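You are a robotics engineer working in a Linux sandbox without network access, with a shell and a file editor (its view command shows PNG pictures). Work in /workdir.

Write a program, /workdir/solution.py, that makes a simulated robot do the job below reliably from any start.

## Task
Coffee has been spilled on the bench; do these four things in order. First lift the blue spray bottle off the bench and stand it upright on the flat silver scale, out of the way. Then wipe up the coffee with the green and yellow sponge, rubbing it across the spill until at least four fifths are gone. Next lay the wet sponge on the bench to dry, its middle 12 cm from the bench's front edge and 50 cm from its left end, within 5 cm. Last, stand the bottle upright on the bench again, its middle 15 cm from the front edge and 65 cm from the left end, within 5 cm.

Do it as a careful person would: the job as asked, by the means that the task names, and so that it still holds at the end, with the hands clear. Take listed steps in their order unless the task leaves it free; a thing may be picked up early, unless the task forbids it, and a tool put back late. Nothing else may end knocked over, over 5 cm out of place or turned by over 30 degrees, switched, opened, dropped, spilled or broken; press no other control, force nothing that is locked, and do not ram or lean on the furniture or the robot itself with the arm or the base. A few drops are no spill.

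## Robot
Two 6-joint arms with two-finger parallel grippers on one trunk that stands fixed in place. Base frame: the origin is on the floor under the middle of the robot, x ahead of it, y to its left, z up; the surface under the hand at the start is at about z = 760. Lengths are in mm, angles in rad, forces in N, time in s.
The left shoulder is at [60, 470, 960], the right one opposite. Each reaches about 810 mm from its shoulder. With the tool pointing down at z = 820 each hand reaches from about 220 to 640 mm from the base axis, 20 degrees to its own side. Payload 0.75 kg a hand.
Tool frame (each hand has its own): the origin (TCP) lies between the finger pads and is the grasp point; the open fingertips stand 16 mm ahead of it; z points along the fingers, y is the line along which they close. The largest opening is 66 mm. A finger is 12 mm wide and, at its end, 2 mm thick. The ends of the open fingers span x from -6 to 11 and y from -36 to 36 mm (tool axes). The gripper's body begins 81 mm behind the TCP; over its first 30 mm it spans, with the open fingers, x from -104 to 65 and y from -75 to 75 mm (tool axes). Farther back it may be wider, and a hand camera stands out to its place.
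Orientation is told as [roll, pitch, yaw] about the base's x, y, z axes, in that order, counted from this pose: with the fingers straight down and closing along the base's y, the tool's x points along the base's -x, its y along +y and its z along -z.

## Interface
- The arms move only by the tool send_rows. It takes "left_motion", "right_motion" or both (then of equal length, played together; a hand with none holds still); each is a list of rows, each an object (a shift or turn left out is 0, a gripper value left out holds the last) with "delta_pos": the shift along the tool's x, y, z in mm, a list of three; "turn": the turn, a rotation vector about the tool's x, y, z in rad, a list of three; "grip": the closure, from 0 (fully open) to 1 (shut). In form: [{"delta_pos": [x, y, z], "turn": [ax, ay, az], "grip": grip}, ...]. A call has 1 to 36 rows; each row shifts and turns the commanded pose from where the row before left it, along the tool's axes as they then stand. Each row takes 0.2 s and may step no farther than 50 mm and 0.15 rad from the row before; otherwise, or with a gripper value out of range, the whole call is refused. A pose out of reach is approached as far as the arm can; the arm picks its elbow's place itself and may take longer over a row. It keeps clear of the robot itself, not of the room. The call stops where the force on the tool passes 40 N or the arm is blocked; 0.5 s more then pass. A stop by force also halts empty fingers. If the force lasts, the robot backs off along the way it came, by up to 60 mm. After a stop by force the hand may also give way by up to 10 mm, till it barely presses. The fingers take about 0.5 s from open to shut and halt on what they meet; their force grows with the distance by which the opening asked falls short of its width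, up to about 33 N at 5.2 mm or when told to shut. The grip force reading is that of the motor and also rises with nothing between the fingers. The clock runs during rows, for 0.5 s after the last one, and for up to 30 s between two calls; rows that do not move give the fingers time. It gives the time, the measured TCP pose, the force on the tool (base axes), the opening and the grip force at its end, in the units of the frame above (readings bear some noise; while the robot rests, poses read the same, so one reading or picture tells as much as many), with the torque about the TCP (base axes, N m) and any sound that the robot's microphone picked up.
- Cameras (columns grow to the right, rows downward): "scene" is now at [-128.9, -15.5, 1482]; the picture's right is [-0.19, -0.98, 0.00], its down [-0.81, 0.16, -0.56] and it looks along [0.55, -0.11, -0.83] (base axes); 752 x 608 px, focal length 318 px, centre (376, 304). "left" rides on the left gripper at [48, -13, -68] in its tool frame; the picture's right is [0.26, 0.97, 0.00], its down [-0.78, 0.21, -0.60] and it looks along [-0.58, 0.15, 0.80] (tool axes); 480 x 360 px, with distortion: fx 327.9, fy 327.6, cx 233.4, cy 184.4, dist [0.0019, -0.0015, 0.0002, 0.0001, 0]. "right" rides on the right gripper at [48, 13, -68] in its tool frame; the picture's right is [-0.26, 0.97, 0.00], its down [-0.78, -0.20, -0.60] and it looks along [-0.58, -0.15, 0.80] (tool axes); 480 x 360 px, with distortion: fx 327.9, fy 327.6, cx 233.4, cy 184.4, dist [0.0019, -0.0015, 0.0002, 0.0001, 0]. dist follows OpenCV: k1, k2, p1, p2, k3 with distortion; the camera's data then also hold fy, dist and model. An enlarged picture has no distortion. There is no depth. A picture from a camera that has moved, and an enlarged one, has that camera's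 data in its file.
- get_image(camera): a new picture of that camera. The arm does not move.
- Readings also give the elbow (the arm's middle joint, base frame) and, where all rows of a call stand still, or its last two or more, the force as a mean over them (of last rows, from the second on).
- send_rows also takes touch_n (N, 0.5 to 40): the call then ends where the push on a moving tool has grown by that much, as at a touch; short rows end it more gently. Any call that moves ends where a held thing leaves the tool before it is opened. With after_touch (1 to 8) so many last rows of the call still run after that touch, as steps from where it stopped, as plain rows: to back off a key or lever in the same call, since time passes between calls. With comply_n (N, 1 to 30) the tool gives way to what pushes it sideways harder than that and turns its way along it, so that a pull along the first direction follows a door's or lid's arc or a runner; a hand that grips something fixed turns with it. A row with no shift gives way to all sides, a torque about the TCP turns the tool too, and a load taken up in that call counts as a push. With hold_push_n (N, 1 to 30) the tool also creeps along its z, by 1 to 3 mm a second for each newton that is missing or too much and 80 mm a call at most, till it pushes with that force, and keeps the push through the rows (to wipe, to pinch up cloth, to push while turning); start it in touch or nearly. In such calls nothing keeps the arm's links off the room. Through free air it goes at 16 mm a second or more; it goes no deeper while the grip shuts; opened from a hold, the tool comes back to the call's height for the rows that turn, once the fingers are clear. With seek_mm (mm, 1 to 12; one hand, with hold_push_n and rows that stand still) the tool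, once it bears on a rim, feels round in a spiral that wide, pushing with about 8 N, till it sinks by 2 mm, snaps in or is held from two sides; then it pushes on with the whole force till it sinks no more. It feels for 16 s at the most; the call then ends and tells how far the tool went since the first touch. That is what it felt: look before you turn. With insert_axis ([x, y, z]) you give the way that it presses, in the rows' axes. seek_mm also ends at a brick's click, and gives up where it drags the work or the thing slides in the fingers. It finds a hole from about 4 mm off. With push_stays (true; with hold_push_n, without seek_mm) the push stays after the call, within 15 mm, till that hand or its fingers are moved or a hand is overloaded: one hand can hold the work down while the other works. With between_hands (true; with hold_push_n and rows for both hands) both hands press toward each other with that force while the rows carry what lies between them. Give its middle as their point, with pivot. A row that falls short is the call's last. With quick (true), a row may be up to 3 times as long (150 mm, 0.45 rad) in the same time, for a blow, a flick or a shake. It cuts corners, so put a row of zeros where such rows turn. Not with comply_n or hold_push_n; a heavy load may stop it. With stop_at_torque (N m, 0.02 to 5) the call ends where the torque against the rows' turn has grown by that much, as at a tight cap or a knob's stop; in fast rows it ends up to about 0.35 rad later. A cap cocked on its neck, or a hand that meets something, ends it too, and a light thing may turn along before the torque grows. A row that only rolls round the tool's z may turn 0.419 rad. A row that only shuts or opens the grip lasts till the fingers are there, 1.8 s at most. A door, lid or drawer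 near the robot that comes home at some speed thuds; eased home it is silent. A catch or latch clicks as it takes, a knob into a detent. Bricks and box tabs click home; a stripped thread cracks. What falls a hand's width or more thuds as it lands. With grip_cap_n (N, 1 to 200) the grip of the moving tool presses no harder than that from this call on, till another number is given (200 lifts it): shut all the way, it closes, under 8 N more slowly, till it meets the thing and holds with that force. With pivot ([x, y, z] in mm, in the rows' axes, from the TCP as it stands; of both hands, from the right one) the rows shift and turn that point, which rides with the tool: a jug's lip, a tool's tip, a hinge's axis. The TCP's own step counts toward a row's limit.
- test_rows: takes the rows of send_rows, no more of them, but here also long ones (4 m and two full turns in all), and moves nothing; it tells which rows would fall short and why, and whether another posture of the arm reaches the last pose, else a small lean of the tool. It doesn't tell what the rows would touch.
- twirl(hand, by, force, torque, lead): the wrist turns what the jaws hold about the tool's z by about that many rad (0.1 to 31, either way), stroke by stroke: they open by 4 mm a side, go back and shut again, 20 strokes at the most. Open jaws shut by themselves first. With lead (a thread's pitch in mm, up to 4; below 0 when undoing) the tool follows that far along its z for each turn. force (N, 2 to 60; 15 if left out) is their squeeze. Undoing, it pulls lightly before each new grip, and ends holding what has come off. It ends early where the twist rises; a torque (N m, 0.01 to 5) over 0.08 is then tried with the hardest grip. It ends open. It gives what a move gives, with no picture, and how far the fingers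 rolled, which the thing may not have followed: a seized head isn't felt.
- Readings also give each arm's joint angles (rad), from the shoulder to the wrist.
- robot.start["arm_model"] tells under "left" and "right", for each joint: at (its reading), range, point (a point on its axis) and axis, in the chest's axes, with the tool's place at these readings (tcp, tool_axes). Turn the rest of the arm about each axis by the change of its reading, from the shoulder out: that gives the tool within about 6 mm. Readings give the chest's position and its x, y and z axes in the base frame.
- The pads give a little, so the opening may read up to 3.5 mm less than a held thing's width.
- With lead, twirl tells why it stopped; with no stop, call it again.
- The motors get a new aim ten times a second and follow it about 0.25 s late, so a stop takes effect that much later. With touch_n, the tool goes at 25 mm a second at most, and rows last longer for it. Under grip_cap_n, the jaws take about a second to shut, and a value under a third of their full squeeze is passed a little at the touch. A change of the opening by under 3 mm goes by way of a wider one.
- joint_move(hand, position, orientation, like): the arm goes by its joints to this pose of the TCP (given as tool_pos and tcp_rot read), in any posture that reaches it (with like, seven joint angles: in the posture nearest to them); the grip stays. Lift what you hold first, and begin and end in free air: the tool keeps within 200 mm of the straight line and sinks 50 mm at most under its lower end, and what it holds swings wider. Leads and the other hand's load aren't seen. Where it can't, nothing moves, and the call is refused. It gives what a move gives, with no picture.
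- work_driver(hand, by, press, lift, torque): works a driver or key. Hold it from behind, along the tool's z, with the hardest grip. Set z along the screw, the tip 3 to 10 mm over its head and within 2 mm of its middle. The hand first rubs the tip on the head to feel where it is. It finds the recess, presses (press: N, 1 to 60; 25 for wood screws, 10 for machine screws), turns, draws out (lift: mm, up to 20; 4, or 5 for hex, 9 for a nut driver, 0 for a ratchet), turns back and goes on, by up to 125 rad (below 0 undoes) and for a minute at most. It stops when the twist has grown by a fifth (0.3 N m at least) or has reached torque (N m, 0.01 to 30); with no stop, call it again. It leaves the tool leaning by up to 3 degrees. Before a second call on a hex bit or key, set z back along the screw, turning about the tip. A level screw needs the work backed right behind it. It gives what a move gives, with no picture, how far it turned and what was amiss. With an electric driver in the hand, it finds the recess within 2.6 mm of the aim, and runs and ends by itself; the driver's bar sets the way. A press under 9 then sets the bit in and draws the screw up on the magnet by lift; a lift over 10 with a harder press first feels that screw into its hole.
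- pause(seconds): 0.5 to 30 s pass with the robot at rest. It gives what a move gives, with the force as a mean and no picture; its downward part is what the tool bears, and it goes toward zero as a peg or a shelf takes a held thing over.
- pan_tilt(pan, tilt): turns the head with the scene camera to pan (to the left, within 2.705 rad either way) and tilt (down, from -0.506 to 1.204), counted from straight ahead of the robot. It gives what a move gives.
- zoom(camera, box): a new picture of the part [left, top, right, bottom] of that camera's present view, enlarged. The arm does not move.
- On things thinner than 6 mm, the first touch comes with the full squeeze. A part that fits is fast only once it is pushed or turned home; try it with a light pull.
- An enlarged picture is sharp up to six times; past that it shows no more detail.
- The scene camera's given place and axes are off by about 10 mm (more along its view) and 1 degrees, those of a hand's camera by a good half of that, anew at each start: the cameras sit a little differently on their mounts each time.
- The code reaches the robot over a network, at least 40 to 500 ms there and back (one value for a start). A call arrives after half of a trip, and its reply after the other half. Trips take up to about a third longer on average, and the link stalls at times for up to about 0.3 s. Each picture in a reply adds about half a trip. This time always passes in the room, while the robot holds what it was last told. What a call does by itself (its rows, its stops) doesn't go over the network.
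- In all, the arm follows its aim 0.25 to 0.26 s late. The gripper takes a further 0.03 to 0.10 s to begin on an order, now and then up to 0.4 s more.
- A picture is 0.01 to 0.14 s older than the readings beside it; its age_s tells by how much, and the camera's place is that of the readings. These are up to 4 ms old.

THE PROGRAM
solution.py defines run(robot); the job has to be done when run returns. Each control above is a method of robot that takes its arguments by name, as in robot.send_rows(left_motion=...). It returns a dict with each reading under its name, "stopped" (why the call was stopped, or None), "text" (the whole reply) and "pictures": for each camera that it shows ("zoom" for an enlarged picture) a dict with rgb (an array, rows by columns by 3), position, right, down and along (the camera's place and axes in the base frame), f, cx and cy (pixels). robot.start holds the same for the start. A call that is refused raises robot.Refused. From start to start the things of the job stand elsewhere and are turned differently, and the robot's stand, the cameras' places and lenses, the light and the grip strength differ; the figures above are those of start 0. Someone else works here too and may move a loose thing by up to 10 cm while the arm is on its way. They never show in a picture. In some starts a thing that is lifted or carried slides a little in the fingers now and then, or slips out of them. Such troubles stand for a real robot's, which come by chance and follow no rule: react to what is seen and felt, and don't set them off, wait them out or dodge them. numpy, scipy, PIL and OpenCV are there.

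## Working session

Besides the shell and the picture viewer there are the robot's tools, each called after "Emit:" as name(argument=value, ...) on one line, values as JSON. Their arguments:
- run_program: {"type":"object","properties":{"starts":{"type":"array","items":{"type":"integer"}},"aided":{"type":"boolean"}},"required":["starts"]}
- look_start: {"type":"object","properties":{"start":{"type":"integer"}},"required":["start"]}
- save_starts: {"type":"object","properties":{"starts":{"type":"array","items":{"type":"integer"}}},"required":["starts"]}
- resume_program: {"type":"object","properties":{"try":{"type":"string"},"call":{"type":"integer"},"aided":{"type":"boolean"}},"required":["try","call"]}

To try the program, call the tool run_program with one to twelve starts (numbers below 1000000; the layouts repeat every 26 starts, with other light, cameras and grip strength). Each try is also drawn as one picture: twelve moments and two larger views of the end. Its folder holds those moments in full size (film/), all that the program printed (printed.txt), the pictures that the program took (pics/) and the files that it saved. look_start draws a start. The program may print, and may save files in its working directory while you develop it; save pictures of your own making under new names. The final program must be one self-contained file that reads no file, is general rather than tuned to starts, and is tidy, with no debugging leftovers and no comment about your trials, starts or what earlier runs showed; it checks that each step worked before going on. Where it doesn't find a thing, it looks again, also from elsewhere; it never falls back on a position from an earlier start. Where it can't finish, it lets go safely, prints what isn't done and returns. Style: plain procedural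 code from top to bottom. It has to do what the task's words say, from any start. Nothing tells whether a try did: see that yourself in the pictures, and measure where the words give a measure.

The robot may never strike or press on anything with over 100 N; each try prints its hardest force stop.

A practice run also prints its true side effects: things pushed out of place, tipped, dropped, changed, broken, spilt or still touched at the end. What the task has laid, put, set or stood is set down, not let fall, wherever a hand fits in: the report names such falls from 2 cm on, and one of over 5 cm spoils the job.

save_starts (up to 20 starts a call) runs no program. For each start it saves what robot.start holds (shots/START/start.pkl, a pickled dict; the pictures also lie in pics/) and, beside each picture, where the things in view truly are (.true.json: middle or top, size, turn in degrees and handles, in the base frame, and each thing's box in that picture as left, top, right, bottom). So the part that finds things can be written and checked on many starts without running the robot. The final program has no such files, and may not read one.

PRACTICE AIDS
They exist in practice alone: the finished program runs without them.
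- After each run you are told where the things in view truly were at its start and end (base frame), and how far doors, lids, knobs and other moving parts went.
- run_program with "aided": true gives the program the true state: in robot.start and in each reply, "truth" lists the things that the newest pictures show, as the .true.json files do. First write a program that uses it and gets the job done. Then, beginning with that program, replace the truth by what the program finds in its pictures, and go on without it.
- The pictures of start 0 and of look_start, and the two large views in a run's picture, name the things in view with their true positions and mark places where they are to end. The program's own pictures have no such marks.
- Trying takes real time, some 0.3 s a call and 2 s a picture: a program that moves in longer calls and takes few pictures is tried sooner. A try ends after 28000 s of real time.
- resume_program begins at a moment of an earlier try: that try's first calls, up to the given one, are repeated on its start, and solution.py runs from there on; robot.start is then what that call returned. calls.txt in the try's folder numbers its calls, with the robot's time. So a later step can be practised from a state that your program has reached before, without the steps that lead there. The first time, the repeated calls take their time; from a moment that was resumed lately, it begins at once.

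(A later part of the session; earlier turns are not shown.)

```bash
cd /workdir && cat src/e_task.py
```

```text
# ---------------------------------------------------------------- planning a grip

def awkwardness(hand, pos, rot, thing, lifting):
    """The arm's strain, plus the bottle's weight far out on the arm, or a sponge arm's nearness to the scale."""
    if thing is BOTTLE:
        excess = (np.linalg.norm((pos - SHOULDER[hand])[:2]) - (610 if lifting else 645)) / 30
    else:
        wrist = SHOULDER[hand] + wrist_from_shoulder(hand, pos, rot)
        arm = np.r_[np.linspace(pos, wrist, 3), np.linspace(wrist, SHOULDER[hand], 12)]
        excess = (170 - np.linalg.norm((arm - known["scale"][0])[:, :2], axis=1).min()) / 40
    return strain(hand, pos, rot) + max(excess, 0) ** 2


def plan_grip(thing, pos, rot, destinations, finals=np.radians(np.arange(-180, 180, 15))):
    """The easiest way to grip the thing across its y axis and carry it to the destinations.

    Gives its cost, the hand, the tool's turn from the thing (0 or pi), its lean and its heading at the destinations.
    """
    best = (np.inf,)
    height = BENCH_Z + thing["carried at"]
    for hand, flip, lean in itertools.product(SHOULDER, (0.0, np.pi), np.linspace(0, thing["most lean"], 9)):
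        heading = heading_of(rot[:, 0]) + flip
        start = np.r_[pos[:2], height], attitude(heading, lean)
        first = awkwardness(hand, *start, thing, True)
        grip_cost = 0.6 * lean / thing["most lean"] + 0.3 * known["failed"].count((hand, flip, lean))
        if abs(wrap(heading - outward(hand, pos))) > np.radians(110) or first + grip_cost > best[0]:
            continue
        for final in finals[abs(wrap(finals - outward(hand, destinations[0]))) < np.pi / 2]:
            ends = [(np.r_[place[:2], height], attitude(final, lean)) for place in destinations]
            worst = max(awkwardness(hand, *pose, thing, False) for pose in way(start, ends[0], 12) + ends)
            turning = 0.07 * abs(wrap(final - heading)) + 0.03 * abs(wrap(final - outward(hand, destinations[0])))
            best = min(best, (max(first, worst) + grip_cost + turning, hand, flip, lean, final))
    return best


def plan_carry(thing, pos, rot, destinations, stopover):
    """The plan for the grip and where it leads.

    That is the first destination, or the stopover if the way is much easier in two legs with a grip for each.
    """
    plan, place = plan_grip(thing, pos, rot, destinations), destinations[0]
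    limit, least = plan[0] - 0.5 * 4 ** known["stopovers"], np.inf
    for yaw in np.radians(np.arange(0, 180, 30)):
        first = plan_grip(thing, pos, rot, [stopover], np.array([yaw, yaw - np.pi]))
        second = plan_grip(thing, stopover, about_z(yaw), destinations) if first[0] < limit else (np.inf,)
        if second[0] < limit and first[0] + second[0] < least:
            least, plan, place = first[0] + second[0], first, stopover
    if plan[0] == np.inf:
        raise RuntimeError(f"neither arm reaches the {thing['name']}")
    known["grip"] = plan[1:4]
    return plan[1:], place


def grip_pose(pos, rot, grip, flip, lean):
    """The point at which the thing is held, and the tool's rotation then."""
    return pos + tilt_of(rot).T @ rot @ grip, rot @ attitude(flip, lean)


def put_back(robot, hand):
    """Sets down what the fingers still hold, where it was last on the bench or the scale."""
    if "rest" in known and 8 < readings[hand + "_opening"] < 63:
        pos, rot = tool_pose(hand)
        move(robot, hand, np.r_[known["rest"][:2], pos[2]], rot, 10.0)
        lower_till_borne(robot, hand, 120)


def leave_sponge(robot, hand):
    """Opens a hand that is down at the sponge and lifts it off. If the sponge comes along, it is set down again."""
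    if tool_pose(hand)[0][2] > BENCH_Z + 70:
        return
    set_grip(robot, hand, 0.0)
    low, tool = tool_pose(hand)
    lying = low + tool @ FINGERTIPS - 14 * UP, about_z(heading_of(tool[:, 1]) - np.pi / 2)
    for _ in range(5):
        move(robot, hand, low + 42 * UP, tool, 6.0)
        if not sponge_clings(robot, hand, *lying):
            return
        move(robot, hand, low, tool, 6.0)
    raise RuntimeError("the sponge clings to the fingers")


def let_go(robot):
    """Sets down whatever a hand holds, opens it and parks it."""
    for hand in SHOULDER:
        if np.linalg.norm(tool_pose(hand)[0] - PARK[hand]) > 30:
            for action in (put_back, leave_sponge, release, park):
                try:
                    action(robot, hand)
                except (RuntimeError, robot.Refused) as trouble:
                    print(f"While letting go: {trouble}")
    known.pop("rest", None)
    known.pop("sponge grip", None)


# ---------------------------------------------------------------- the bottle

def short_of_bottle(hand, pos, rot, flip, lean):
    """The tool's pose for a last look at the bottle; a little to the camera's side, to see past its head."""
    tcp, tool = grip_pose(pos, rot, BOTTLE_GRIP, flip, lean)
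    return tcp + tool @ (70, 20 if hand == "right" else -20, -55 - 30 * np.sin(lean)), tool


def bottle_viewpoint(hand, pos, rot, flip, lean):
    """A tool pose, short of the bottle and over its top, from which the hand camera sees all of it aslant."""
    headings = outward(hand, pos) + np.radians(np.arange(-60, 61, 10))
    views = [(pos + about_z(heading) @ (-150, 0, 262), attitude(heading, np.radians(18))) for heading in headings]
    aslant = abs(wrap(headings - heading_of(rot[:, 0]) - flip)) - 0.5 - 0.2 * (len(known["failed"]) % 3)
    near = short_of_bottle(hand, pos, rot, flip, lean)
    costs = np.array([max(strain(hand, *pose) for pose in way(near, view, 10)) for view in views]) + 0.2 * abs(aslant)
    return views[np.argmin(costs)]


def take_bottle(robot, hand, seen, flip, lean):
    """Grips the flat sides of the bottle's head; gives the bottle's pose as the scene camera then has it."""
    travel(robot, hand, *bottle_viewpoint(hand, *seen, flip, lean))
    pos, rot = measure(robot, hand, BOTTLE, *seen, FROM_AFAR)
    near, tool = short_of_bottle(hand, pos, rot, flip, lean)
    if near[2] < pos[2] + 245:
        move(robot, hand, np.r_[near[:2], pos[2] + 262], tool, 25.0)
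    move(robot, hand, near, tool, 20.0)
    pos, rot = measure(robot, hand, BOTTLE, pos, rot, FROM_NEAR)
    tcp, tool = grip_pose(pos, rot, BOTTLE_GRIP, flip, lean)
    move(robot, hand, tcp + tool @ (40, 0, -50 - 25 * np.sin(lean)), tool, 15.0)
    move(robot, hand, tcp, tool, 12.0, within=4.0)
    if not 19 < set_grip(robot, hand, 1.0, grip_cap_n=200) < 29:
        raise RuntimeError("the fingers missed the bottle's head")
    known["rest"] = tool_pose(hand)[0]
    guess = np.r_[(pos - known["biases"][-1])[:2], seen[0][2]], tilt_of(rot).T @ rot
    seen = sight(robot, hand, BOTTLE, *guess, GRIPPED) or (seen[0], guess[1])
    known["biases"].append(pos - seen[0])
    return seen


def bottle_in_hand(robot, hand, held, standing):
    """The pose of the bottle that stood at `standing` when the tool, at the pose `held`, took it."""
    if readings[hand + "_opening"] < 15:
        raise RuntimeError("the bottle slipped out of the fingers")
    pos, rot = tool_pose(hand)
    turn = about_z(Rotation.from_matrix(rot @ held[1].T).as_rotvec()[2])
    expected = standing[0] + pos - held[0], turn @ standing[1]
    return sight(robot, hand, BOTTLE, *expected, HANGING) or expected


def carry_bottle(robot, seen, place):
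    """Takes the bottle and stands it on the place (both as the scene camera has them), or for a start beside the scale."""
    middle, rot = known["scale"]
    beside = np.r_[middle[:2], BENCH_Z] + rot @ (33, np.copysign(SCALE_HALF[1] + 63, seen[0][1] + place[1] - 2 * middle[1]), 0)
    (hand, flip, lean, final), place = plan_carry(BOTTLE, *seen, [place], beside)
    standing = take_bottle(robot, hand, seen, flip, lean)
    held = tool_pose(hand)
    rise = BENCH_Z + CARRY_HEIGHT - standing[0][2]
    for height in (12, rise, rise):
        if tool_pose(hand)[0][2] < held[0][2] + height - 5:
            move(robot, hand, held[0] + height * UP, held[1], 10.0)
    if bottle_in_hand(robot, hand, held, standing)[0][2] < BENCH_Z + CARRY_HEIGHT - 16:
        raise RuntimeError("the bottle slid in the fingers")

    tool = about_z(wrap(final - heading_of(standing[1][:, 0]) - flip)) @ held[1]
    move(robot, hand, held[0] + np.r_[(place - standing[0])[:2], rise], tool, 20.0)
    if on_scale(place) and scale_has_moved(robot):
        raise RuntimeError("the scale has been moved")
    known["rest"] = tool_pose(hand)[0]
    pos, rot = bottle_in_hand(robot, hand, held, standing)
    if rot[2, 2] < np.cos(0.16):
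        tcp, tool = tool_pose(hand)
        move(robot, hand, tcp + max(place[2] + 20 - pos[2], 0) * UP, tilt_of(rot).T @ tool, 10.0)
        pos, rot = bottle_in_hand(robot, hand, held, standing)
    tcp, tool = tool_pose(hand)
    move(robot, hand, tcp + place + 8 * UP - pos - rot @ BOTTLE_MIDDLE, tool, 8.0)
    lower_till_borne(robot, hand, 70)
    del known["rest"]
    known["stopovers"] += place is beside
    release(robot, hand)
    park(robot, hand)


# ---------------------------------------------------------------- the sponge

# The sponge is as wide as the open fingers, so they roll in: one goes down beside it and keeps pushing it
# while the other passes its far edge. Each stage is roll, shift across and height over the pose of the grip.
ROLL_IN = ((0.3, 7.5, 43), (0.3, 7.5, 22), (0.29, -5.0, 22), (0.0, -21.0, 9))


def roll_in_pose(tips, tool, side, stage):
    """The tool's pose at or between the stages of rolling in, with the finger on that side (1 or -1) first."""
    roll, shift, height = (np.interp(stage, range(len(ROLL_IN)), column) for column in np.transpose(ROLL_IN))
    across = side * tool[:, 1]
    rot = Rotation.from_rotvec(roll * np.cross(UP, across)).as_matrix() @ tool
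    return tips + shift * across + height * UP - rot @ FINGERTIPS, rot


def straddle_sponge(robot, hand, pos, rot, flip, lean):
    """Brings the open fingers down on both sides of the sponge; gives its pose then."""
    tips, tool = grip_pose(pos, rot, SPONGE_GRIP, flip, lean)
    nearer = np.sign(tool[:, 1] @ (SHOULDER[hand] - tips))
    side = min((nearer, -nearer), key=lambda side: max(strain(hand, *roll_in_pose(tips, tool, side, 1)), 0.3))
    move(robot, hand, *roll_in_pose(tips + 4 * UP, tool, side, 0), 12.0)
    pos, rot = measure(robot, hand, SPONGE, pos, rot, FROM_NEAR)
    tips, tool = grip_pose(pos, rot, SPONGE_GRIP, flip, lean)
    for stage in (0, 1):
        move(robot, hand, *roll_in_pose(tips, tool, side, stage), 5.0, within=2.5)
    follow(robot, hand, [tool_pose(hand)] + [roll_in_pose(tips, tool, side, stage) for stage in np.linspace(1, 3, 25)[1:]])
    pos, rot = measure(robot, hand, SPONGE, pos + ROLL_IN[-1][1] * side * tool[:, 1], rot, NUDGED)
    tips, tool = grip_pose(pos, rot, SPONGE_GRIP, flip, lean)
    if abs((tips - tool_pose(hand)[0]) @ tool[:, 1]) > 3.5:
        raise RuntimeError("the fingers are not round the sponge")
    move(robot, hand, tips - tool @ FINGERTIPS, tool, 4.0, within=3.0)
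    return pos, rot


def tip_sponge(robot, hand, pos, rot, flip, lean):
    """Lays a sponge that stands on its edge flat, by a push from its green side."""
    tips, tool = grip_pose(pos, rot, 50 * UP, flip, lean)
    tcp = tips - tool @ FINGERTIPS
    move(robot, hand, tcp + 35 * UP, tool, 12.0)
    move(robot, hand, tcp, tool, 8.0, within=4.0)
    move(robot, hand, tcp + 60 * about_z(heading_of(rot[:, 1]))[:, 0], tool, 5.0)
    park(robot, hand)


def take_sponge(robot, shape, seen, plan):
    """Grips the sponge across its width and lifts it.

    Notes the hand, the TCP's offset from the lying sponge as the scene camera has it, and the rotation to work with.
    """
    hand, flip, lean, final = plan
    grips = [grip_pose(seen[0] + known["biases"][-1], seen[1], SPONGE_GRIP, flip, share * lean) for share in (1, 0.5, 0)]
    views = [(tips + tool @ (25, 0, -130), tool) for tips, tool in grips]
    travel(robot, hand, *min(views, key=lambda view: max(strain(hand, *view), 0.3)))
    pos, rot = measure(robot, hand, shape, *seen, FROM_AFAR)
    if shape is SPONGE_ON_EDGE:
        tip_sponge(robot, hand, pos, rot, flip, lean)
        raise RuntimeError("the sponge stood on its edge")
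    bias = pos - seen[0]
    known["biases"].append(bias)
    if np.linalg.norm(known["biases"][:-1] - bias, axis=1).min() > 22:
        raise RuntimeError("the sponge is not where it was seen")

    pos, rot = straddle_sponge(robot, hand, pos, rot, flip, lean)
    set_grip(robot, hand, 1.0, grip_cap_n=7)
    held, tool = tool_pose(hand)
    known["rest"] = held
    known["sponge grip"] = hand, held - np.r_[(pos - bias)[:2], BENCH_Z], about_z(wrap(final - heading_of(rot[:, 0]) - flip)) @ tool
    move(robot, hand, held + SPONGE_LIFT * UP, tool, 12.0)
    check_sponge(hand)


def check_sponge(hand):
    if not 34 < readings[hand + "_opening"] < 63:
        raise RuntimeError("the sponge is not properly in the fingers")


def move_sponge(robot, place, height, step):
    """Moves the held sponge to this height over a place on the bench."""
    hand, offset, tool = known["sponge grip"]
    move(robot, hand, place + offset + height * UP, tool, step)
    known["rest"] = tool_pose(hand)[0]
    check_sponge(hand)


def put_sponge(robot, place):
    """Lays the held sponge on the place, allowing for how it is seen to sit in the fingers, and parks the hand."""
    move_sponge(robot, place, SPONGE_LIFT, 25.0)
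    hand, offset, tool = known["sponge grip"]
    expected = tool_pose(hand)[0] - offset - 4 * UP, about_z(heading_of(tool[:, 1]) - np.pi / 2)
    seen = sight(robot, hand, SPONGE, *expected, PINCHED) or expected
    move_sponge(robot, place - np.r_[(seen[0] - expected[0])[:2], 0], -1, 6.0)
    del known["sponge grip"], known["rest"]
    leave_sponge(robot, hand)
    release(robot, hand)
    park(robot, hand)


def fetch_sponge(robot, destinations):
    """Takes the sponge with a grip that serves at the destinations, if need be after laying it down on the way."""
    for _ in range(3):
        shape, seen = find_sponge(robot)
        plan, place = plan_carry(SPONGE, *seen, destinations, bench_place(*SPONGE_STOPOVER))
        take_sponge(robot, shape, seen, plan)
        if place is destinations[0]:
            return
        put_sponge(robot, place)
        known["stopovers"] += 1
    raise RuntimeError("no good grip on the sponge was found")


def strokes_over(patch):
    """Places for the sponge's middle that rub it to and fro across the whole patch."""
    low, high = np.percentile(patch, (1, 99), axis=0)
    along = (high - low)[0] / 2 + 8
    aside = max((high - low)[1] / 2 - SPONGE_HALF[1], 4)
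    corners = [(1, 1), (-1, 1), (1, 0), (-1, -1), (1, -1), (-1, 0), (0, 0)]
    return [(low + high) / 2 + (x * along, y * aside, 0) for x, y in corners]


# ---------------------------------------------------------------- the four steps
# Each looks first. It gives True if its work is seen to be done, and else does it and gives False.

def bottle_to_scale(robot):
    if "scale" not in known or scale_has_moved(robot):
        known["scale"] = find_scale(robot)
    middle, rot = known["scale"]
    pan = middle + PAN_BEHIND_MIDDLE * rot[:, 0]
    seen = find_bottle(robot)
    if np.linalg.norm(seen[0] - pan) < 30:
        return True
    carry_bottle(robot, seen, pan)
    return False


def wipe_spill(robot):
    if "spill" not in known:
        known["spill"], known["wipes"] = find_spill(robot), 0
    spill, aside = known["spill"], bench_place(*SPONGE_PLACE)
    coffee = coffee_left(robot, spill)
    if known["wipes"] and len(coffee) < 0.06 * len(spill):
        return True
    strokes = strokes_over(coffee if known["wipes"] else spill)
    if "sponge grip" not in known:
        fetch_sponge(robot, [strokes[0], strokes[3], strokes[4], aside])
    press = min(3 + 2.5 * known["wipes"], 9)
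    move_sponge(robot, strokes[0], SPONGE_LIFT, 25.0)
    move_sponge(robot, strokes[0], -press, 6.0)
    for place in strokes[1:]:
        move_sponge(robot, place, -press, 14.0)
    known["wipes"] += 1
    move_sponge(robot, strokes[-1], SPONGE_LIFT, 10.0)
    move_sponge(robot, aside + (0, 20, 0), SPONGE_LIFT, 25.0)
    return False


def lay_sponge(robot):
    place = bench_place(*SPONGE_PLACE)
    if "sponge grip" not in known:
        shape, (pos, _) = find_sponge(robot)
        if shape is SPONGE and np.linalg.norm(pos - place) < 25:
            return True
        fetch_sponge(robot, [place])
    put_sponge(robot, place)
    return False


def bottle_to_bench(robot):
    place = bench_place(*BOTTLE_PLACE)
    seen = find_bottle(robot)
    if np.linalg.norm(seen[0] + seen[1] @ BOTTLE_MIDDLE - place) < 22:
        return True
    carry_bottle(robot, seen, place)
    return False


def survey(robot):
    for hand in SHOULDER:
        park(robot, hand)
    known["bench"] = find_bench(robot)
    return True


STEPS = (
    ("find the bench", survey),
    ("stand the bottle on the scale", bottle_to_scale),
    ("wipe up the coffee", wipe_spill),
    ("lay the sponge in its place", lay_sponge),
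    ("stand the bottle in its place", bottle_to_bench),
    ("see that the sponge is still in its place", lay_sponge),
)


def complete(robot, step):
    """Repeats a step till it is seen to be done; after any trouble the hands let go and it starts afresh."""
    known.update(grip=None, failed=[], stopovers=0)
    for _ in range(10):
        try:
            if step(robot):
                return True
        except (RuntimeError, robot.Refused) as trouble:
            print(f"Starting afresh, as {trouble}")
            known["failed"].append(known["grip"])
            let_go(robot)
    return False


def run(robot):
    readings.update(robot.start)
    known.clear()
    known.update(arms=robot.start["arm_model"], biases=[np.zeros(3)])
    for number, (_, step) in enumerate(STEPS):
        if not complete(robot, step):
            let_go(robot)
            print("Not done: " + "; ".join(name for name, _ in STEPS[number:]))
            return
    print("All four steps are done.")
```

```bash
cd /workdir && cat src/b_vision.py
```

```text
# ---------------------------------------------------------------- geometry

def about_z(angle):
    return Rotation.from_euler("z", angle).as_matrix()


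def heading_of(vector):
    return float(np.arctan2(vector[1], vector[0]))


def wrap(angle):
    return (angle + np.pi) % (2 * np.pi) - np.pi


def camera_axes(pic):
    return np.array([pic["right"], pic["down"], pic["along"]]).T


def to_pixels(pic, in_camera):
    depth = np.maximum(in_camera[..., 2:], 5.0)
    return (pic["cx"], pic["cy"]) + pic["f"] * in_camera[..., :2] / depth


def project(pic, points):
    return to_pixels(pic, (np.asarray(points, float) - pic["position"]) @ camera_axes(pic))


def grid(x_range, y_range, step, z):
    """Points of a level plane; rows run along x, columns along y."""
    x, y = np.meshgrid(np.arange(*x_range, step), np.arange(*y_range, step), indexing="ij")
    return np.dstack([x, y, np.full(x.shape, z)])


def sample(pic, image, points):
    """Values of an image of this picture where the points (rows by columns by 3) show."""
    pixels = project(pic, points).astype(np.float32)
    return cv2.remap(image, pixels[..., 0], pixels[..., 1], cv2.INTER_LINEAR)


# ---------------------------------------------------------------- colours and shapes

def ramp(value, zero, one):
    return np.clip((value - zero) / (one - zero), 0, 1)


def colour_maps(pic):
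    """How strongly each pixel has each colour of interest, from 0 to 1."""
    if "colours" not in pic:
        smooth = cv2.GaussianBlur(pic["rgb"].astype(np.float32) / 255, (0, 0), 0.7)
        hue, sat, val = cv2.split(cv2.cvtColor(smooth, cv2.COLOR_RGB2HSV))
        lit = ramp(val, 0.04, 0.09)
        blue = ramp(hue, 195, 205) * ramp(hue, 255, 240) * ramp(sat, 0.35, 0.65) * lit
        green = ramp(hue, 70, 95) * ramp(hue, 185, 170) * ramp(sat, 0.11, 0.22) * lit
        pic["colours"] = {
            "orange": ramp(hue, 8, 16) * ramp(hue, 48, 42) * ramp(sat, 0.55, 0.8) * ramp(val, 0.08, 0.16),
            "yellow": ramp(hue, 30, 37) * ramp(hue, 95, 70) * ramp(sat + (hue - 40) / 120, 0.4, 0.52) * lit,
            "brown": ramp(hue, 2, 10) * ramp(hue, 50, 42) * ramp(sat, 0.45, 0.7) * lit,
            "green": green,
            "blue": blue,
            "blue or green": np.minimum(blue + green, 1),
            "saturation": sat,
            "log": np.log(smooth.mean(axis=2) + 0.03),
        }
    return pic["colours"]


def oval(half_x, half_y, z, power=1.0):
    angle = np.linspace(0, 2 * np.pi, 20, endpoint=False)
    unit = np.c_[np.cos(angle), np.sin(angle)]
    return np.c_[np.sign(unit) * abs(unit) ** power * (half_x, half_y), np.full(len(angle), z)]


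def slab(outline_xz, half_y):
    return np.array([[x, y, z] for x, z in outline_xz for y in (-half_y, half_y)], float)


def rounded_block(half, radius, z_low, z_high):
    angle = np.radians(np.arange(7.5, 360, 15))
    unit = np.c_[np.cos(angle), np.sin(angle)]
    outline = np.sign(unit) * (half - radius) + unit * radius
    return np.array([[x, y, z] for x, y in outline for z in (z_low, z_high)])


# Each thing is a set of convex parts with their share of two colours. Its origin is the middle of
# its underside and z points up; x points along the bottle's nozzle and along the sponge's length.
BOTTLE = {
    "name": "bottle",
    "carried at": BOTTLE_GRIP[2] + CARRY_HEIGHT,
    "most lean": np.radians(76),
    "colours": ("orange", "blue or green"),
    "weights": (1.0, 0.5),
    "yaws": np.radians(np.arange(0, 360, 30)),
    "parts": [
        ((0, 1), np.r_[oval(41, 26, 4, 0.8), oval(41, 26, 15, 0.8)]),
        ((0, 0.85), np.r_[oval(41, 26, 15, 0.8), oval(41, 26, 57, 0.8)]),
        ((0, 0), np.r_[oval(41, 27, 15, 0.8)[12:19], oval(41, 27, 57, 0.8)[12:19]]),
        ((0, 0.95), np.r_[oval(41, 26, 57, 0.8), oval(41, 26, 86, 0.8)]),
        ((0, 1), np.r_[oval(41, 26, 86, 0.8), oval(27, 19, 115), oval(12, 12, 142)]),
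        ((0, 1), np.r_[oval(12.5, 12.5, 142), oval(12.5, 12.5, 164)]),
        ((1, 0), np.r_[oval(16, 16, 164), oval(16, 16, 181.5)]),
        ((1, 0), np.r_[oval(10, 10, 181.5), oval(10, 10, 196)]),
        ((0, 0), slab([(-38, 194), (0, 194), (45, 203), (45, 224), (-27, 225)], 11.6)),
        ((0, 0), slab([(-41, 183.5), (-35, 183.5), (-18, 194), (-27, 225)], 11.6)),
        ((1, 0), slab([(45, 206), (58, 206), (58, 221), (45, 221)], 7.5)),
        ((1, 0), slab([(32, 203), (38, 203), (46.7, 176.5), (40.7, 176.5)], 6.4)),
        ((1, 0), slab([(39.6, 156), (43.8, 156), (46.7, 176.5), (40.7, 176.5)], 6.4)),
    ],
}
SPONGE = {
    "name": "sponge",
    "carried at": 40.0,
    "most lean": np.radians(40),
    "colours": ("green", "yellow"),
    "weights": (1.0, 0.5),
    "yaws": np.radians(np.arange(0, 180, 30)),
    "parts": [
        ((0, 1), rounded_block(SPONGE_HALF, 8, 0, 25)),
        ((1, 0), rounded_block(SPONGE_HALF - 0.5, 8, 25, SPONGE_HEIGHT - 0.5)),
    ],
}
# The sponge standing on a long edge, with its yellow side toward y.
SPONGE_ON_EDGE = {
    **SPONGE,
    "yaws": BOTTLE["yaws"],
    "parts": [(colour, points[:, (0, 2, 1)] * (1, -1, 1) + (0, SPONGE_HEIGHT / 2, SPONGE_HALF[1]))
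              for colour, points in SPONGE["parts"]],
}
# How far off a first guess at a pose may be: shifts along x, y and z, tilts about x and y, and yaw.
STANDING = (40, 40, 0, 0, 0, 1.0)
GRIPPED = (30, 30, 0, 0, 0, 0.03)
HANGING = (8, 8, 18, 0.1, 0.1, 0.1)
FROM_AFAR = (30, 30, 4, 0.05, 0.05, 0.1)
FROM_NEAR = (15, 15, 4, 0.04, 0.04, 0.05)
NUDGED = (15, 15, 4, 0.04, 0.04, 0.1)
PINCHED = (20, 20, 4, 0, 0, 0.1)
CLINGING = (15, 15, 25, 0.3, 0.3, 0.15)


# ---------------------------------------------------------------- fitting a shape to a picture

def outlines(pic, thing, pos, rot):
    """The parts' outlines in the picture with their colours, farthest first."""
    axes = camera_axes(pic)
    parts = [(colour, (points @ rot.T + pos - pic["position"]) @ axes) for colour, points in thing["parts"]]
    parts.sort(key=lambda part: -np.linalg.norm(part[1], axis=1).min())
    return [(colour, cv2.convexHull(to_pixels(pic, points).astype(np.float32))[:, 0]) for colour, points in parts]


def cut_window(pic, thing, pos, rot, size):
    """The colour maps around the thing, scaled so that it spans about `size` pixels."""
    corners = np.vstack([outline for _, outline in outlines(pic, thing, pos, rot)])
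    limit = np.array(pic["rgb"].shape[1::-1])
    low, high = np.clip(corners.min(axis=0), 0, limit), np.clip(corners.max(axis=0), 0, limit)
    span = max((high - low).max(), 20.0)
    low = np.clip(low - 0.35 * span, 0, limit - 8).astype(int)
    high = np.clip(high + 0.35 * span, low + 8, limit).astype(int)
    shape = np.maximum((high - low) * size / span, 4).astype(int)
    maps = colour_maps(pic)
    layers = [maps[name] for name in thing["colours"]] + [pic.get("unhidden", np.ones_like(maps["log"]))]
    cut = cv2.resize(np.dstack(layers)[low[1]:high[1], low[0]:high[0]], tuple(shape), interpolation=cv2.INTER_AREA)
    return {"low": low, "scale": shape / (high - low), "seen": cut[..., :2], "unhidden": cut[..., 2:]}


def draw(pic, thing, pos, rot, window):
    """The colour maps that the thing would give in the window."""
    rows, columns = window["seen"].shape[:2]
    canvas = np.zeros((3 * rows, 3 * columns, 3), np.uint8)
    for colour, outline in outlines(pic, thing, pos, rot):
        corners = (outline + 0.5 - window["low"]) * 3 * window["scale"] - 0.5
        cv2.fillConvexPoly(canvas, np.round(16 * corners).astype(np.int32), (255 * colour[0], 255 * colour[1], 0), 8, 4)
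    return cv2.resize(canvas, (columns, rows), interpolation=cv2.INTER_AREA)[..., :2].astype(np.float32) / 255


def nudged(pos, rot, change, pivot):
    """The pose shifted by change[:3], turned about its z by change[5] and tilted about the pivot by change[3:5]."""
    tilt = Rotation.from_rotvec(np.r_[change[3:5], 0]).as_matrix()
    return pivot + tilt @ (pos + change[:3] - pivot), tilt @ rot @ about_z(change[5])


def refine(pic, thing, pos, rot, spread, sizes, rounds=8):
    """The pose near the given one that fits the picture best, found by Gauss-Newton steps in ever finer windows.

    `spread` tells how far off each number of nudged() is likely to be; 0 keeps that number as it is.
    """
    spread = np.array(spread, float)
    pivot = pic.get("pivot", pos)
    change = np.zeros(6)
    for size in sizes:
        window = cut_window(pic, thing, *nudged(pos, rot, change, pivot), size)
        pixel = np.linalg.norm(pos - pic["position"]) / (pic["f"] * window["scale"][0])
        blur = max(1.0, 55 / size)
        weight = window["unhidden"] * np.float32(thing["weights"]) * np.float32(pixel * np.sqrt(1.4 * blur / size))
        steps = np.diag(np.repeat([0.7, 0.014], 3) * pixel)[spread > 0]

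        def misfit(trial):
            drawn = draw(pic, thing, *nudged(pos, rot, trial, pivot), window)
            return np.r_[cv2.GaussianBlur((drawn - window["seen"]) * weight, (0, 0), blur).ravel(), trial / (spread + 1e-9)]

        error = misfit(change)
        for _ in range(rounds):
            slopes = np.array([misfit(change + step) - misfit(change - step) for step in steps]) / 2
            stride = -np.linalg.solve(slopes @ slopes.T, slopes @ error) @ steps
            trials = [(misfit(change + share * stride), share) for share in (2.0, 1.0, 0.4)]
            better, share = min(trials, key=lambda trial: trial[0] @ trial[0])
            if better @ better > 0.9999 * (error @ error):
                break
            change, error = change + share * stride, better
    return nudged(pos, rot, change, pivot)


def agreement(pic, thing, pos, rot):
    """For each of the thing's two colours, the share of its expected area that shows that colour."""
    window = cut_window(pic, thing, pos, rot, 100)
    drawn = draw(pic, thing, pos, rot, window) * window["unhidden"]
    return np.minimum(drawn, window["seen"]).sum(axis=(0, 1)) / (drawn.sum(axis=(0, 1)) + 10)


def fit_standing(pic, thing, pos):
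    """Pose of a thing that stands level at the height of pos, somewhere near it, at any yaw."""
    fits = [refine(pic, thing, pos, about_z(yaw), STANDING, (36,), 5) for yaw in thing["yaws"]]
    fits.sort(key=lambda fit: -agreement(pic, thing, *fit) @ thing["weights"])
    fits = [refine(pic, thing, *fit, STANDING, (110,)) for fit in fits[:3]]
    return max(fits, key=lambda fit: agreement(pic, thing, *fit) @ thing["weights"])


def peaks(score, points, count, apart):
    """The places of the highest scores, some way apart."""
    score, found = score.copy(), []
    while len(found) < count and score.max() > 0.1:
        found.append(points[np.unravel_index(score.argmax(), score.shape)])
        score[np.linalg.norm(points - found[-1], axis=2) < apart] = 0
    return found


def bottle_candidates(pic):
    """Places where something blue stands up under something orange."""
    maps = colour_maps(pic)
    points = grid((200, 640), (-480, 480), 5.0, BENCH_Z)
    blue = np.mean([sample(pic, maps["blue"], points + z * UP) for z in range(90, 151, 10)], axis=0)
    orange = cv2.blur(cv2.dilate(sample(pic, maps["orange"], points + 178 * UP), np.ones((5, 5))), (7, 7))
    return peaks(cv2.blur(blue, (5, 3)) * (0.2 + 0.8 * orange), points, 4, 60)


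def sponge_candidates(pic):
    """Places of sponge-sized green or yellow patches, greener and nearer ones first."""
    maps = colour_maps(pic)
    points = grid((200, 660), (-480, 560), 5.0, BENCH_Z)
    colour = cv2.blur(sample(pic, maps["green"] + 0.5 * maps["yellow"], points + SPONGE_HEIGHT * UP), (13, 13))
    return peaks(colour * (1 - points[..., 0] / 900), points, 5, 70)


# ---------------------------------------------------------------- bench, scale, spill and fingers in a picture

def innermost_edge(pic, start, outward, length, width):
    """The first long, straight step from light to dark on the way outward from start, at bench height.

    Gives the middle of that line and its turn from square to `outward`, or None.
    """
    maps = colour_maps(pic)
    usable = cv2.erode(np.float32(maps["blue"] < 0.15), np.ones((5, 5)))
    points = grid((0, width), (-length / 2, length / 2), 2.0, 0.0)
    turns = np.arange(-0.12, 0.121, 0.004)
    scores = []
    for turn in turns:
        sheared = points - points[..., 1:2] * (np.tan(turn), 0, 0)
        placed = sheared @ about_z(outward).T + start
        view, valid = sample(pic, maps["log"], placed), sample(pic, usable, placed) > 0.99
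        scores.append((np.clip(view[:-3] - view[3:], -0.15, 0.15) * valid[:-3] * valid[3:]).mean(axis=1))
    scores = np.array(scores)
    best = cv2.GaussianBlur(scores, (3, 3), 0).max(axis=0)
    strong = np.flatnonzero(best > max(0.6 * best.max(), 0.045))
    if len(strong) == 0:
        return None
    row = strong[0] + best[strong[0]:strong[0] + 6].argmax()
    turn = turns[cv2.GaussianBlur(scores, (3, 3), 0)[:, row].argmax()]
    return start + about_z(outward) @ (points[row, 0, 0], 0, 0), turn


def bench_edges(pic):
    """A point of the bench's front edge, a point of its left end and the heading square to the front edge."""
    front = innermost_edge(pic, np.array([420.0, 50.0, BENCH_Z]), np.pi, 800, 300)
    if front is None:
        return None
    point, heading = front
    end = innermost_edge(pic, point + about_z(heading) @ (250, 250, 0), heading + np.pi / 2, 480, 650)
    return None if end is None else (point, end[0], heading)


def scale_outline(pic, heading, around, radius):
    """Middle, yaw and clearness of the scale within `radius` of a place.

    It is a light, uncoloured rectangle with dark figures and a dark button near its front.
    """
    maps = colour_maps(pic)
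    points = grid((-radius - 120, radius + 120), (-radius - 100, radius + 100), 2.5, 0.0)
    half_x, half_y = np.round(SCALE_HALF / 2.5).astype(int)
    best = (-1.0, None, None)
    for yaw in heading + np.radians(np.arange(-44, 45, 2)):
        placed = points @ about_z(yaw).T + around
        view = sample(pic, maps["log"], placed)
        along_x = np.roll(view, -1, 0) - np.roll(view, 1, 0)
        along_y = np.roll(view, -1, 1) - np.roll(view, 1, 1)
        sides = []
        for sign in (1, -1):
            across = cv2.dilate(cv2.blur(np.clip(sign * along_x, -0.1, 0.25), (2 * half_y - 11, 1)), np.ones((3, 1)))
            lengthwise = cv2.dilate(cv2.blur(np.clip(sign * along_y, -0.1, 0.25), (1, 2 * half_x - 11)), np.ones((1, 3)))
            sides += [np.roll(across, sign * half_x, 0), np.roll(lengthwise, sign * half_y, 1)]
        specks = cv2.morphologyEx(view, cv2.MORPH_BLACKHAT, np.ones((11, 11)))
        specks = ramp(cv2.blur(np.minimum(specks, 0.5), (7, 5)), 0.05, 0.25)
        marks = np.minimum(*(np.roll(specks, np.round(-mark / 2.5).astype(int), (0, 1)) for mark in SCALE_MARKS))
        coloured = cv2.blur(sample(pic, maps["blue or green"], placed), (2 * half_y, 2 * half_x))
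        score = cv2.GaussianBlur(np.mean(sides, axis=0) / 0.25 + 0.25 * marks - ramp(coloured, 0.25, 0.5), (0, 0), 0.8)
        score[(np.linalg.norm(points, axis=2) > radius) | (placed[..., 0] < 260) | (placed[..., 0] > 560)] = -1
        index = np.unravel_index(score.argmax(), score.shape)
        if score[index] > best[0]:
            best = (float(score[index]), placed[index], yaw)
    return best[1], best[2], best[0]


def brown_patches(pic, points):
    """Mask, on a grid of bench points, of the brown patches with their glints filled in."""
    brown = np.uint8(sample(pic, colour_maps(pic)["brown"], points) > 0.5)
    contours, _ = cv2.findContours(brown, cv2.RETR_EXTERNAL, cv2.CHAIN_APPROX_SIMPLE)
    return cv2.drawContours(brown, contours, -1, 1, cv2.FILLED)


def finger_score(pics, offsets, gap):
    """How well the fingers' outline lies on dark-to-light edges if the camera sits off by each offset."""
    share = np.linspace(0.1, 0.9, 14)[:, None]
    starts, ends = [], []
    for side, (first, second) in itertools.product((1, -1), ((0, 1), (2, 3), (2, 3), (3, 4))):
        a, b = FINGER_OUTLINE[[first, second][::side]] * (1, side, 1)
        starts.append(a + (b - a) * share)
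        ends.append(a + (b - a) * (share + 0.01))
    total = 0.0
    for pic in pics:
        here, ahead = (project(pic, np.vstack(points) - offsets[:, None]) for points in (starts, ends))
        along = (ahead - here) / np.linalg.norm(ahead - here, axis=-1, keepdims=True)
        inward = gap * along[..., ::-1] * (1, -1)
        outer, inner = (map_coordinates(pic["level"], np.moveaxis(at[..., ::-1], -1, 0), order=1, mode="nearest")
                        for at in (here - inward, here + inward))
        total = total + np.tanh((outer - inner) / 4).mean(axis=-1)
    return total / len(pics)


def mount_offset(pics):
    """How far a hand camera sits from its stated place, from pictures (in the tool frame) of the open fingers."""
    across = np.arange(-18, 18.1, 1.5)
    offsets = np.array(list(itertools.product(across, across, np.arange(-16, 17, 4.0)))) @ camera_axes(pics[0]).T
    first = offsets[finger_score(pics, offsets, 3.5).argmax()]
    for gap in (3.0, 1.5):
        first = minimize(lambda offset: -finger_score(pics, offset[None], gap)[0], first, method="Nelder-Mead",
                         options={"initial_simplex": first + np.eye(4, 3, -1), "xatol": 0.03, "fatol": 1e-4}).x
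    return first
```

```bash
cd /workdir && cat src/c_motion.py; cat src/z_debug.py; ls runs | tail -20
```

```text
# ---------------------------------------------------------------- moving

def tool_pose(hand):
    rot = Rotation.from_euler("xyz", readings[hand + "_tcp_rot"]).as_matrix() @ TOOL_DOWN
    return np.array(readings[hand + "_tool_pos"], float), rot


def attitude(heading, lean):
    """Tool rotation with the fingers leaning from straight down toward `heading` and closing across it."""
    return Rotation.from_euler("yz", [-lean, heading]).as_matrix() @ TOOL_DOWN


def outward(hand, pos):
    return heading_of(pos - SHOULDER[hand])


def wrist_from_shoulder(hand, pos, rot):
    return pos - WRIST_TO_TCP * rot[:, 2] - SHOULDER[hand]


def strain(hand, pos, rot):
    """How awkward the pose is for the arm; infinite out of reach.

    It grows as elbow or wrist straighten and as forearm or tool roll toward the ends of their ranges.
    """
    wrist = wrist_from_shoulder(hand, pos, rot)
    distance = np.linalg.norm(wrist)
    if not 170 < distance < UPPER_ARM + FOREARM - 8:
        return np.inf
    slope = np.arcsin(wrist[2] / distance) - np.arccos((distance**2 + FOREARM**2 - UPPER_ARM**2) / (2 * distance * FOREARM))
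    turn = attitude(heading_of(wrist), slope + np.pi / 2).T @ rot
    bend = np.arccos(np.clip(turn[2, 2], -1, 1))
    roll = max(abs(heading_of(turn[:, 2])), np.pi - abs(heading_of(turn[2])))
    excess = np.maximum([(distance - 480) / 80, (distance - 530) / 30, (0.4 - bend) / 0.2, (roll - 2.0) / 0.4], 0)
    return excess @ excess if bend < 2.1 else np.inf


def between(start, end, share):
    turn = Rotation.from_matrix(start[1].T @ end[1]).as_rotvec()
    return start[0] + share * (end[0] - start[0]), start[1] @ Rotation.from_rotvec(share * turn).as_matrix()


def way(start, end, count):
    """Evenly spaced poses on the straight way from one pose to another, the first left out."""
    return [between(start, end, share) for share in np.linspace(0, 1, count + 1)[1:]]


def forward(hand, joints):
    """The tool's pose at these joint angles, and how it shifts and turns with each joint."""
    model = known["arms"][hand]
    shift, rot = np.array(readings["chest position"]), np.transpose(readings["chest axes"])
    points, axes = [], []
    for point, axis, turn in zip(np.array(model["point"]), np.array(model["axis"]), joints - model["at"]):
        points.append(shift + rot @ point)
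        axes.append(rot @ axis)
        rot = rot @ Rotation.from_rotvec(axis * turn).as_matrix()
        shift = points[-1] - rot @ point
    pos = shift + rot @ model["tcp"]
    return pos, rot @ np.transpose(model["tool_axes"]), np.c_[np.cross(axes, pos - points), axes].T


def joints_for(hand, pose, joints):
    """The joint angles, near the given ones, that put the tool at the pose."""
    weight = np.repeat([1 / WRIST_TO_TCP, 1.0], 3)
    for _ in range(3):
        pos, rot, slopes = forward(hand, joints)
        error = np.r_[pose[0] - pos, Rotation.from_matrix(pose[1] @ rot.T).as_rotvec()] * weight
        slopes = slopes * weight[:, None]
        joints = joints + slopes.T @ np.linalg.solve(slopes @ slopes.T + 1e-3 * np.eye(6), error)
    return joints


def present_joints(hand):
    return joints_for(hand, tool_pose(hand), np.array(readings[hand + "_joint angles"]))


def line(start, end, step):
    """Poses from one to another, easing in and out, no farther apart than `step`."""
    angle = Rotation.from_matrix(start[1].T @ end[1]).magnitude()
    count = max(2, int(np.ceil(1.5 * max(np.linalg.norm(end[0] - start[0]) / step, angle / min(0.1, step / 150)))))
    share = np.linspace(0, 1, count + 1)
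    return [between(start, end, value) for value in share**2 * (3 - 2 * share)]


def rows_through(poses):
    return [{"delta_pos": (rot.T @ (next_pos - pos)).tolist(), "turn": Rotation.from_matrix(rot.T @ next_rot).as_rotvec().tolist()}
            for (pos, rot), (next_pos, next_rot) in zip(poses, poses[1:])]


def send(robot, hand, rows, **options):
    for first in range(0, len(rows), 36):
        readings.update(robot.send_rows(**{hand + "_motion": rows[first:first + 36]}, **options))
        if readings["stopped"]:
            known[hand + " lead"] = 0 * JOINT_LAG
            raise RuntimeError(f"the {hand} arm was stopped: {readings['stopped']}")


def follow(robot, hand, poses):
    """Takes the tool through the poses, the first of which is its present one.

    Friction holds each joint some way behind its aim, so the aim leads by that much in the joint's direction of travel.
    """
    path, lead, aims = [present_joints(hand)], known.get(hand + " lead", 0 * JOINT_LAG), []
    for pose in poses:
        path.append(joints_for(hand, pose, path[-1]))
        lead = np.clip(lead + 10 * (path[-1] - path[-2]), -JOINT_LAG, JOINT_LAG)
        ahead = forward(hand, path[-1])[2] @ lead
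        aims.append((pose[0] + ahead[:3], Rotation.from_rotvec(ahead[3:]).as_matrix() @ pose[1]))
    send(robot, hand, rows_through(aims))
    reached = present_joints(hand)
    dragged = (abs(lead) == JOINT_LAG) & ((np.sign(lead) * (reached - path)).max(axis=0) > 0.003)
    known[hand + " lead"] = np.where(dragged, lead, np.clip(path[-1] + lead - reached, -JOINT_LAG, JOINT_LAG))


def stretched(hand, pos, rot):
    return np.linalg.norm(wrist_from_shoulder(hand, pos, rot)) > 525


def move(robot, hand, pos, rot, step=30.0, within=np.inf):
    """Goes straight to the pose, and again till it is `within` that distance.

    On a stretched arm the joints' friction reads as a large force, so there it goes slowly, and after
    a stop by force it eases off upward and tries again, more slowly still.
    """
    stops = runs = 0
    while runs < 4:
        slow = stretched(hand, pos, rot) or stretched(hand, *tool_pose(hand))
        try:
            follow(robot, hand, line(tool_pose(hand), (pos, rot), min(step, 16.0 / (1 + 1.5 * stops)) if slow else step))
        except RuntimeError:
            stops += 1
            if stops == 3 or not slow or "force" not in readings["stopped"]:
                raise
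            here, turned = tool_pose(hand)
            send(robot, hand, rows_through(line((here, turned), (here + 8 * UP, turned), 3.0)))
            continue
        runs += 1
        if np.linalg.norm(tool_pose(hand)[0] - pos) < within:
            break
    here, turned = tool_pose(hand)
    if np.linalg.norm(here - pos) > within + 8 or Rotation.from_matrix(turned.T @ rot).magnitude() > 0.12:
        raise RuntimeError(f"the {hand} arm fell short of its aim")


def set_grip(robot, hand, closure, **options):
    send(robot, hand, [{"grip": closure}, {}], **options)
    return readings[hand + "_opening"]


def overhead(hand, pos, rot):
    """The place over pos at travelling height, drawn in toward the shoulder as far as the arm needs."""
    high = np.r_[pos[:2], max(pos[2], TRAVEL_Z)]
    inward = about_z(outward(hand, pos)) @ (-10, 0, 0)
    return min((high + count * inward for count in range(16)), key=lambda place: max(strain(hand, place, rot), 0.6))


def park(robot, hand):
    """Takes the empty hand up over everything and out to its own side; by its joints if the wrist has wound up."""
    pos, rot = tool_pose(hand)
    if np.linalg.norm(pos - PARK[hand]) < 30:
        return
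    if pos[2] < TRAVEL_Z - 15:
        move(robot, hand, overhead(hand, pos, rot), rot)
    heading = outward(hand, PARK[hand])
    try:
        move(robot, hand, PARK[hand], attitude(heading, 0.0))
        wound_up = readings[hand + "_joint angles"][WRIST_BEND] < 0
    except RuntimeError:
        wound_up = True
    if wound_up:
        move(robot, hand, tool_pose(hand)[0] + 40 * UP, tool_pose(hand)[1])
        readings.update(robot.joint_move(hand=hand, position=PARK[hand].tolist(), orientation=[0.0, 0.0, heading],
                                         like=known["arms"][hand]["at"]))


def travel(robot, hand, pos, rot):
    """Brings the parked hand to a pose from above."""
    if pos[2] < TRAVEL_Z - 40:
        move(robot, hand, overhead(hand, pos, rot), rot)
    move(robot, hand, pos, rot)


def lower_till_borne(robot, hand, depth):
    """Lowers the hand by short steps till it lags behind them because what it holds bears on something."""
    (x, y, _), rot = tool_pose(hand)
    lags = 0
    for _ in range(int(depth / 5)):
        height = tool_pose(hand)[0][2]
        move(robot, hand, np.array([x, y, height - 5]), rot)
        lags = lags + 1 if height - tool_pose(hand)[0][2] < 2.2 else 0
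        if lags == 5 or lags >= 2 and readings[hand + "_wrist_force"][2] > 7:
            return
    raise RuntimeError("nothing was felt under the hand")


def release(robot, hand):
    """Opens the fingers and draws them back along their length and upward."""
    set_grip(robot, hand, 0.0)
    pos, rot = tool_pose(hand)
    if pos[2] < TRAVEL_Z - 30:
        move(robot, hand, pos - rot @ (0, 0, 80 + 30 * rot[2, 2]) + 12 * UP, rot, 20.0)




# ======== debug tail
import pickle as _pk, time as _time, traceback as _tb
np.set_printoptions(precision=1, suppress=True, linewidth=200)
_log = open("log.txt", "w"); _fits = []; _truth = {}; _calls = [0]
def _p(*a):
    _print(f"[{readings.get('clock', 0):6.1f} c{_calls[0]}]", *a, file=_log, flush=True)
_print = print
def print(*a):
    _p("PRINT", *a); _print(*[str(x)[:110] for x in a])
def _fmt(v):
    if isinstance(v, np.ndarray) and v.shape == (3, 3): return f"<yaw {np.degrees(heading_of(v[:, 0])):.1f} z {np.degrees(v[:2, 2])}>"
    if isinstance(v, np.ndarray) and v.ndim == 2: return f"<{len(v)} mean {v.mean(axis=0) if len(v) else 0}>"
    if isinstance(v, (tuple, list)): return "(" + ", ".join(_fmt(x) for x in v) + ")"
    if isinstance(v, float): return f"{v:.2f}"
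    if isinstance(v, dict): return "{..}"
    return str(v)
def _wrap(name, extra=None):
    if name not in globals(): return
    f = globals()[name]
    def g(*a, **k):
        try: r = f(*a, **k)
        except Exception as e:
            _p(name, "RAISED", repr(e), _keep(a, k, None) if name in ("measure", "find_bottle", "find_sponge") and _last[0] else ""); raise
        x = extra(a, k, r) if extra else ""
        if x is not None: _p(name, "" if r is None else "-> " + _fmt(r), x)
        return r
    globals()[name] = g
def _meas(a, k, r):
    if r is None: return ""
    pos, rot = tool_pose(a[1])
    return f"d {r[0] - a[3]} in tool {(r[0] + (206 if a[2] is BOTTLE else 32) * UP - pos) @ rot}"
_agreement = agreement; _last = [None]; _lastargs = [None]
def agreement(pic, thing, pos, rot):
    r = _agreement(pic, thing, pos, rot); _last[0] = (pic, thing, pos, rot, r); return r
_refine = refine
def refine(pic, thing, pos, rot, spread, *a):
    _lastargs[0] = (pos, rot, spread); return _refine(pic, thing, pos, rot, spread, *a)
def _keep(a, k, r):
    pic, thing, pos, rot, q = _last[0]
    im = np.ascontiguousarray(pic["rgb"][:, :, ::-1])
    if "unhidden" in pic: im[..., 2] = np.maximum(im[..., 2], 70 * (1 - pic["unhidden"]))
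    for c, o in outlines(pic, thing, pos, rot): cv2.polylines(im, [np.round(o * 16).astype(np.int32)], True, (255, 0, 255), 1, cv2.LINE_AA, 4)
    n = len(_fits); cv2.imwrite(f"fit_{n:02d}.jpg", im); _fits.append(0)
    t = _truth.get("glass cleaner bottle" if thing is BOTTLE else "bench sponge"); e = ""
    _pk.dump(dict(pic={x: y for x, y in pic.items() if x != "colours"}, thing=thing["name"], args=_lastargs[0], fit=(pos, rot), truth=t, readings={x: y for x, y in readings.items() if x not in ("pictures", "truth", "text")}), open(f"fit_{n:02d}.pkl", "wb"))
    if r is not None and isinstance(r[0], dict): r = r[1]
    if t and r is not None: e = f"err {r[0] + (r[1] @ (8.5, 0, 112.5) if thing is BOTTLE and 'unhidden' not in pic else 8.5 * r[1][:, 0] + 112.5 * UP if thing is BOTTLE else 16 * UP) - t['centre']}" + (f" tilt {t['tilt']}" if t.get("tilt") else "")
    return f"fit{n} q {np.round(q * 100)} {e}"
for _n in ("find_bench", "find_scale", "plan_carry", "find_spill", "coffee_left", "lower_till_borne", "let_go"): _wrap(_n)
def _moved(a, k, r):
    pos, rot = tool_pose(a[1]); return f"{a[1][0]} at {pos} err {pos - a[2]} rot {np.degrees(Rotation.from_matrix(rot @ a[3].T).magnitude()):.1f} w {np.linalg.norm(wrist_from_shoulder(a[1], pos, rot)):.0f} F {np.round(readings[a[1] + '_wrist_force'])} op {readings[a[1] + '_opening']}"
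_wrap("sponge_clings", lambda a, k, r: _keep(a, k, None) + " truth " + str(_truth.get("bench sponge", {}).get("centre")))
_wrap("send", lambda a, k, r: None)
_wrap("set_grip", lambda a, k, r: f"{tool_pose(a[1])[0]} {readings[a[1] + '_finger_force']}"); _wrap("move", _moved); _wrap("measure", lambda a, k, r: _meas(a, k, r) + " " + _keep(a, k, r)); _wrap("find_bottle", _keep); _wrap("find_sponge", _keep)
_wrap("scale_outline"); _wrap("sight", lambda a, k, r: ("" if r is None else f"d {r[0] - a[3]} ") + _keep(a, k, r))
_follow = follow; _jlog = []
def follow(robot, hand, poses):
    j0, l0 = present_joints(hand), known.get(hand + " lead", 0 * JOINT_LAG); path = [j0]
    for pose in poses: path.append(joints_for(hand, pose, path[-1]))
    _follow(robot, hand, poses)
    _jlog.append(dict(lag=JOINT_LAG, hand=hand, path=np.array(path), lead=l0, end=present_joints(hand), pose=poses[-1], got=tool_pose(hand), opening=readings[hand + "_opening"], force=readings[hand + "_wrist_force"], call=_calls[0], J=forward(hand, path[-1])[2]))
    _pk.dump(_jlog, open("joints.pkl", "wb"))
class _Spy:
    def __init__(s, r): s.r = r
    def __getattr__(s, n):
        v = getattr(s.r, n)
        if n in ("start", "Refused"): return v
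        def g(**k):
            _calls[0] += 1
            r = v(**k)
            for t in r.get("truth") or []: _truth[t["name"]] = t
            return r
        return g
_run = run
def run(robot):
    try: _run(_Spy(robot))
    except Exception: _p(_tb.format_exc()); _print("CRASH")
033_start59
033_start60
033_start61
033_start62
033_start63
034_start64
034_start65
034_start66
034_start67
034_start68
034_start69
034_start70
034_start71
034_start72
034_start73
034_start74
034_start75
035_start1
035_start13
035_start2
```

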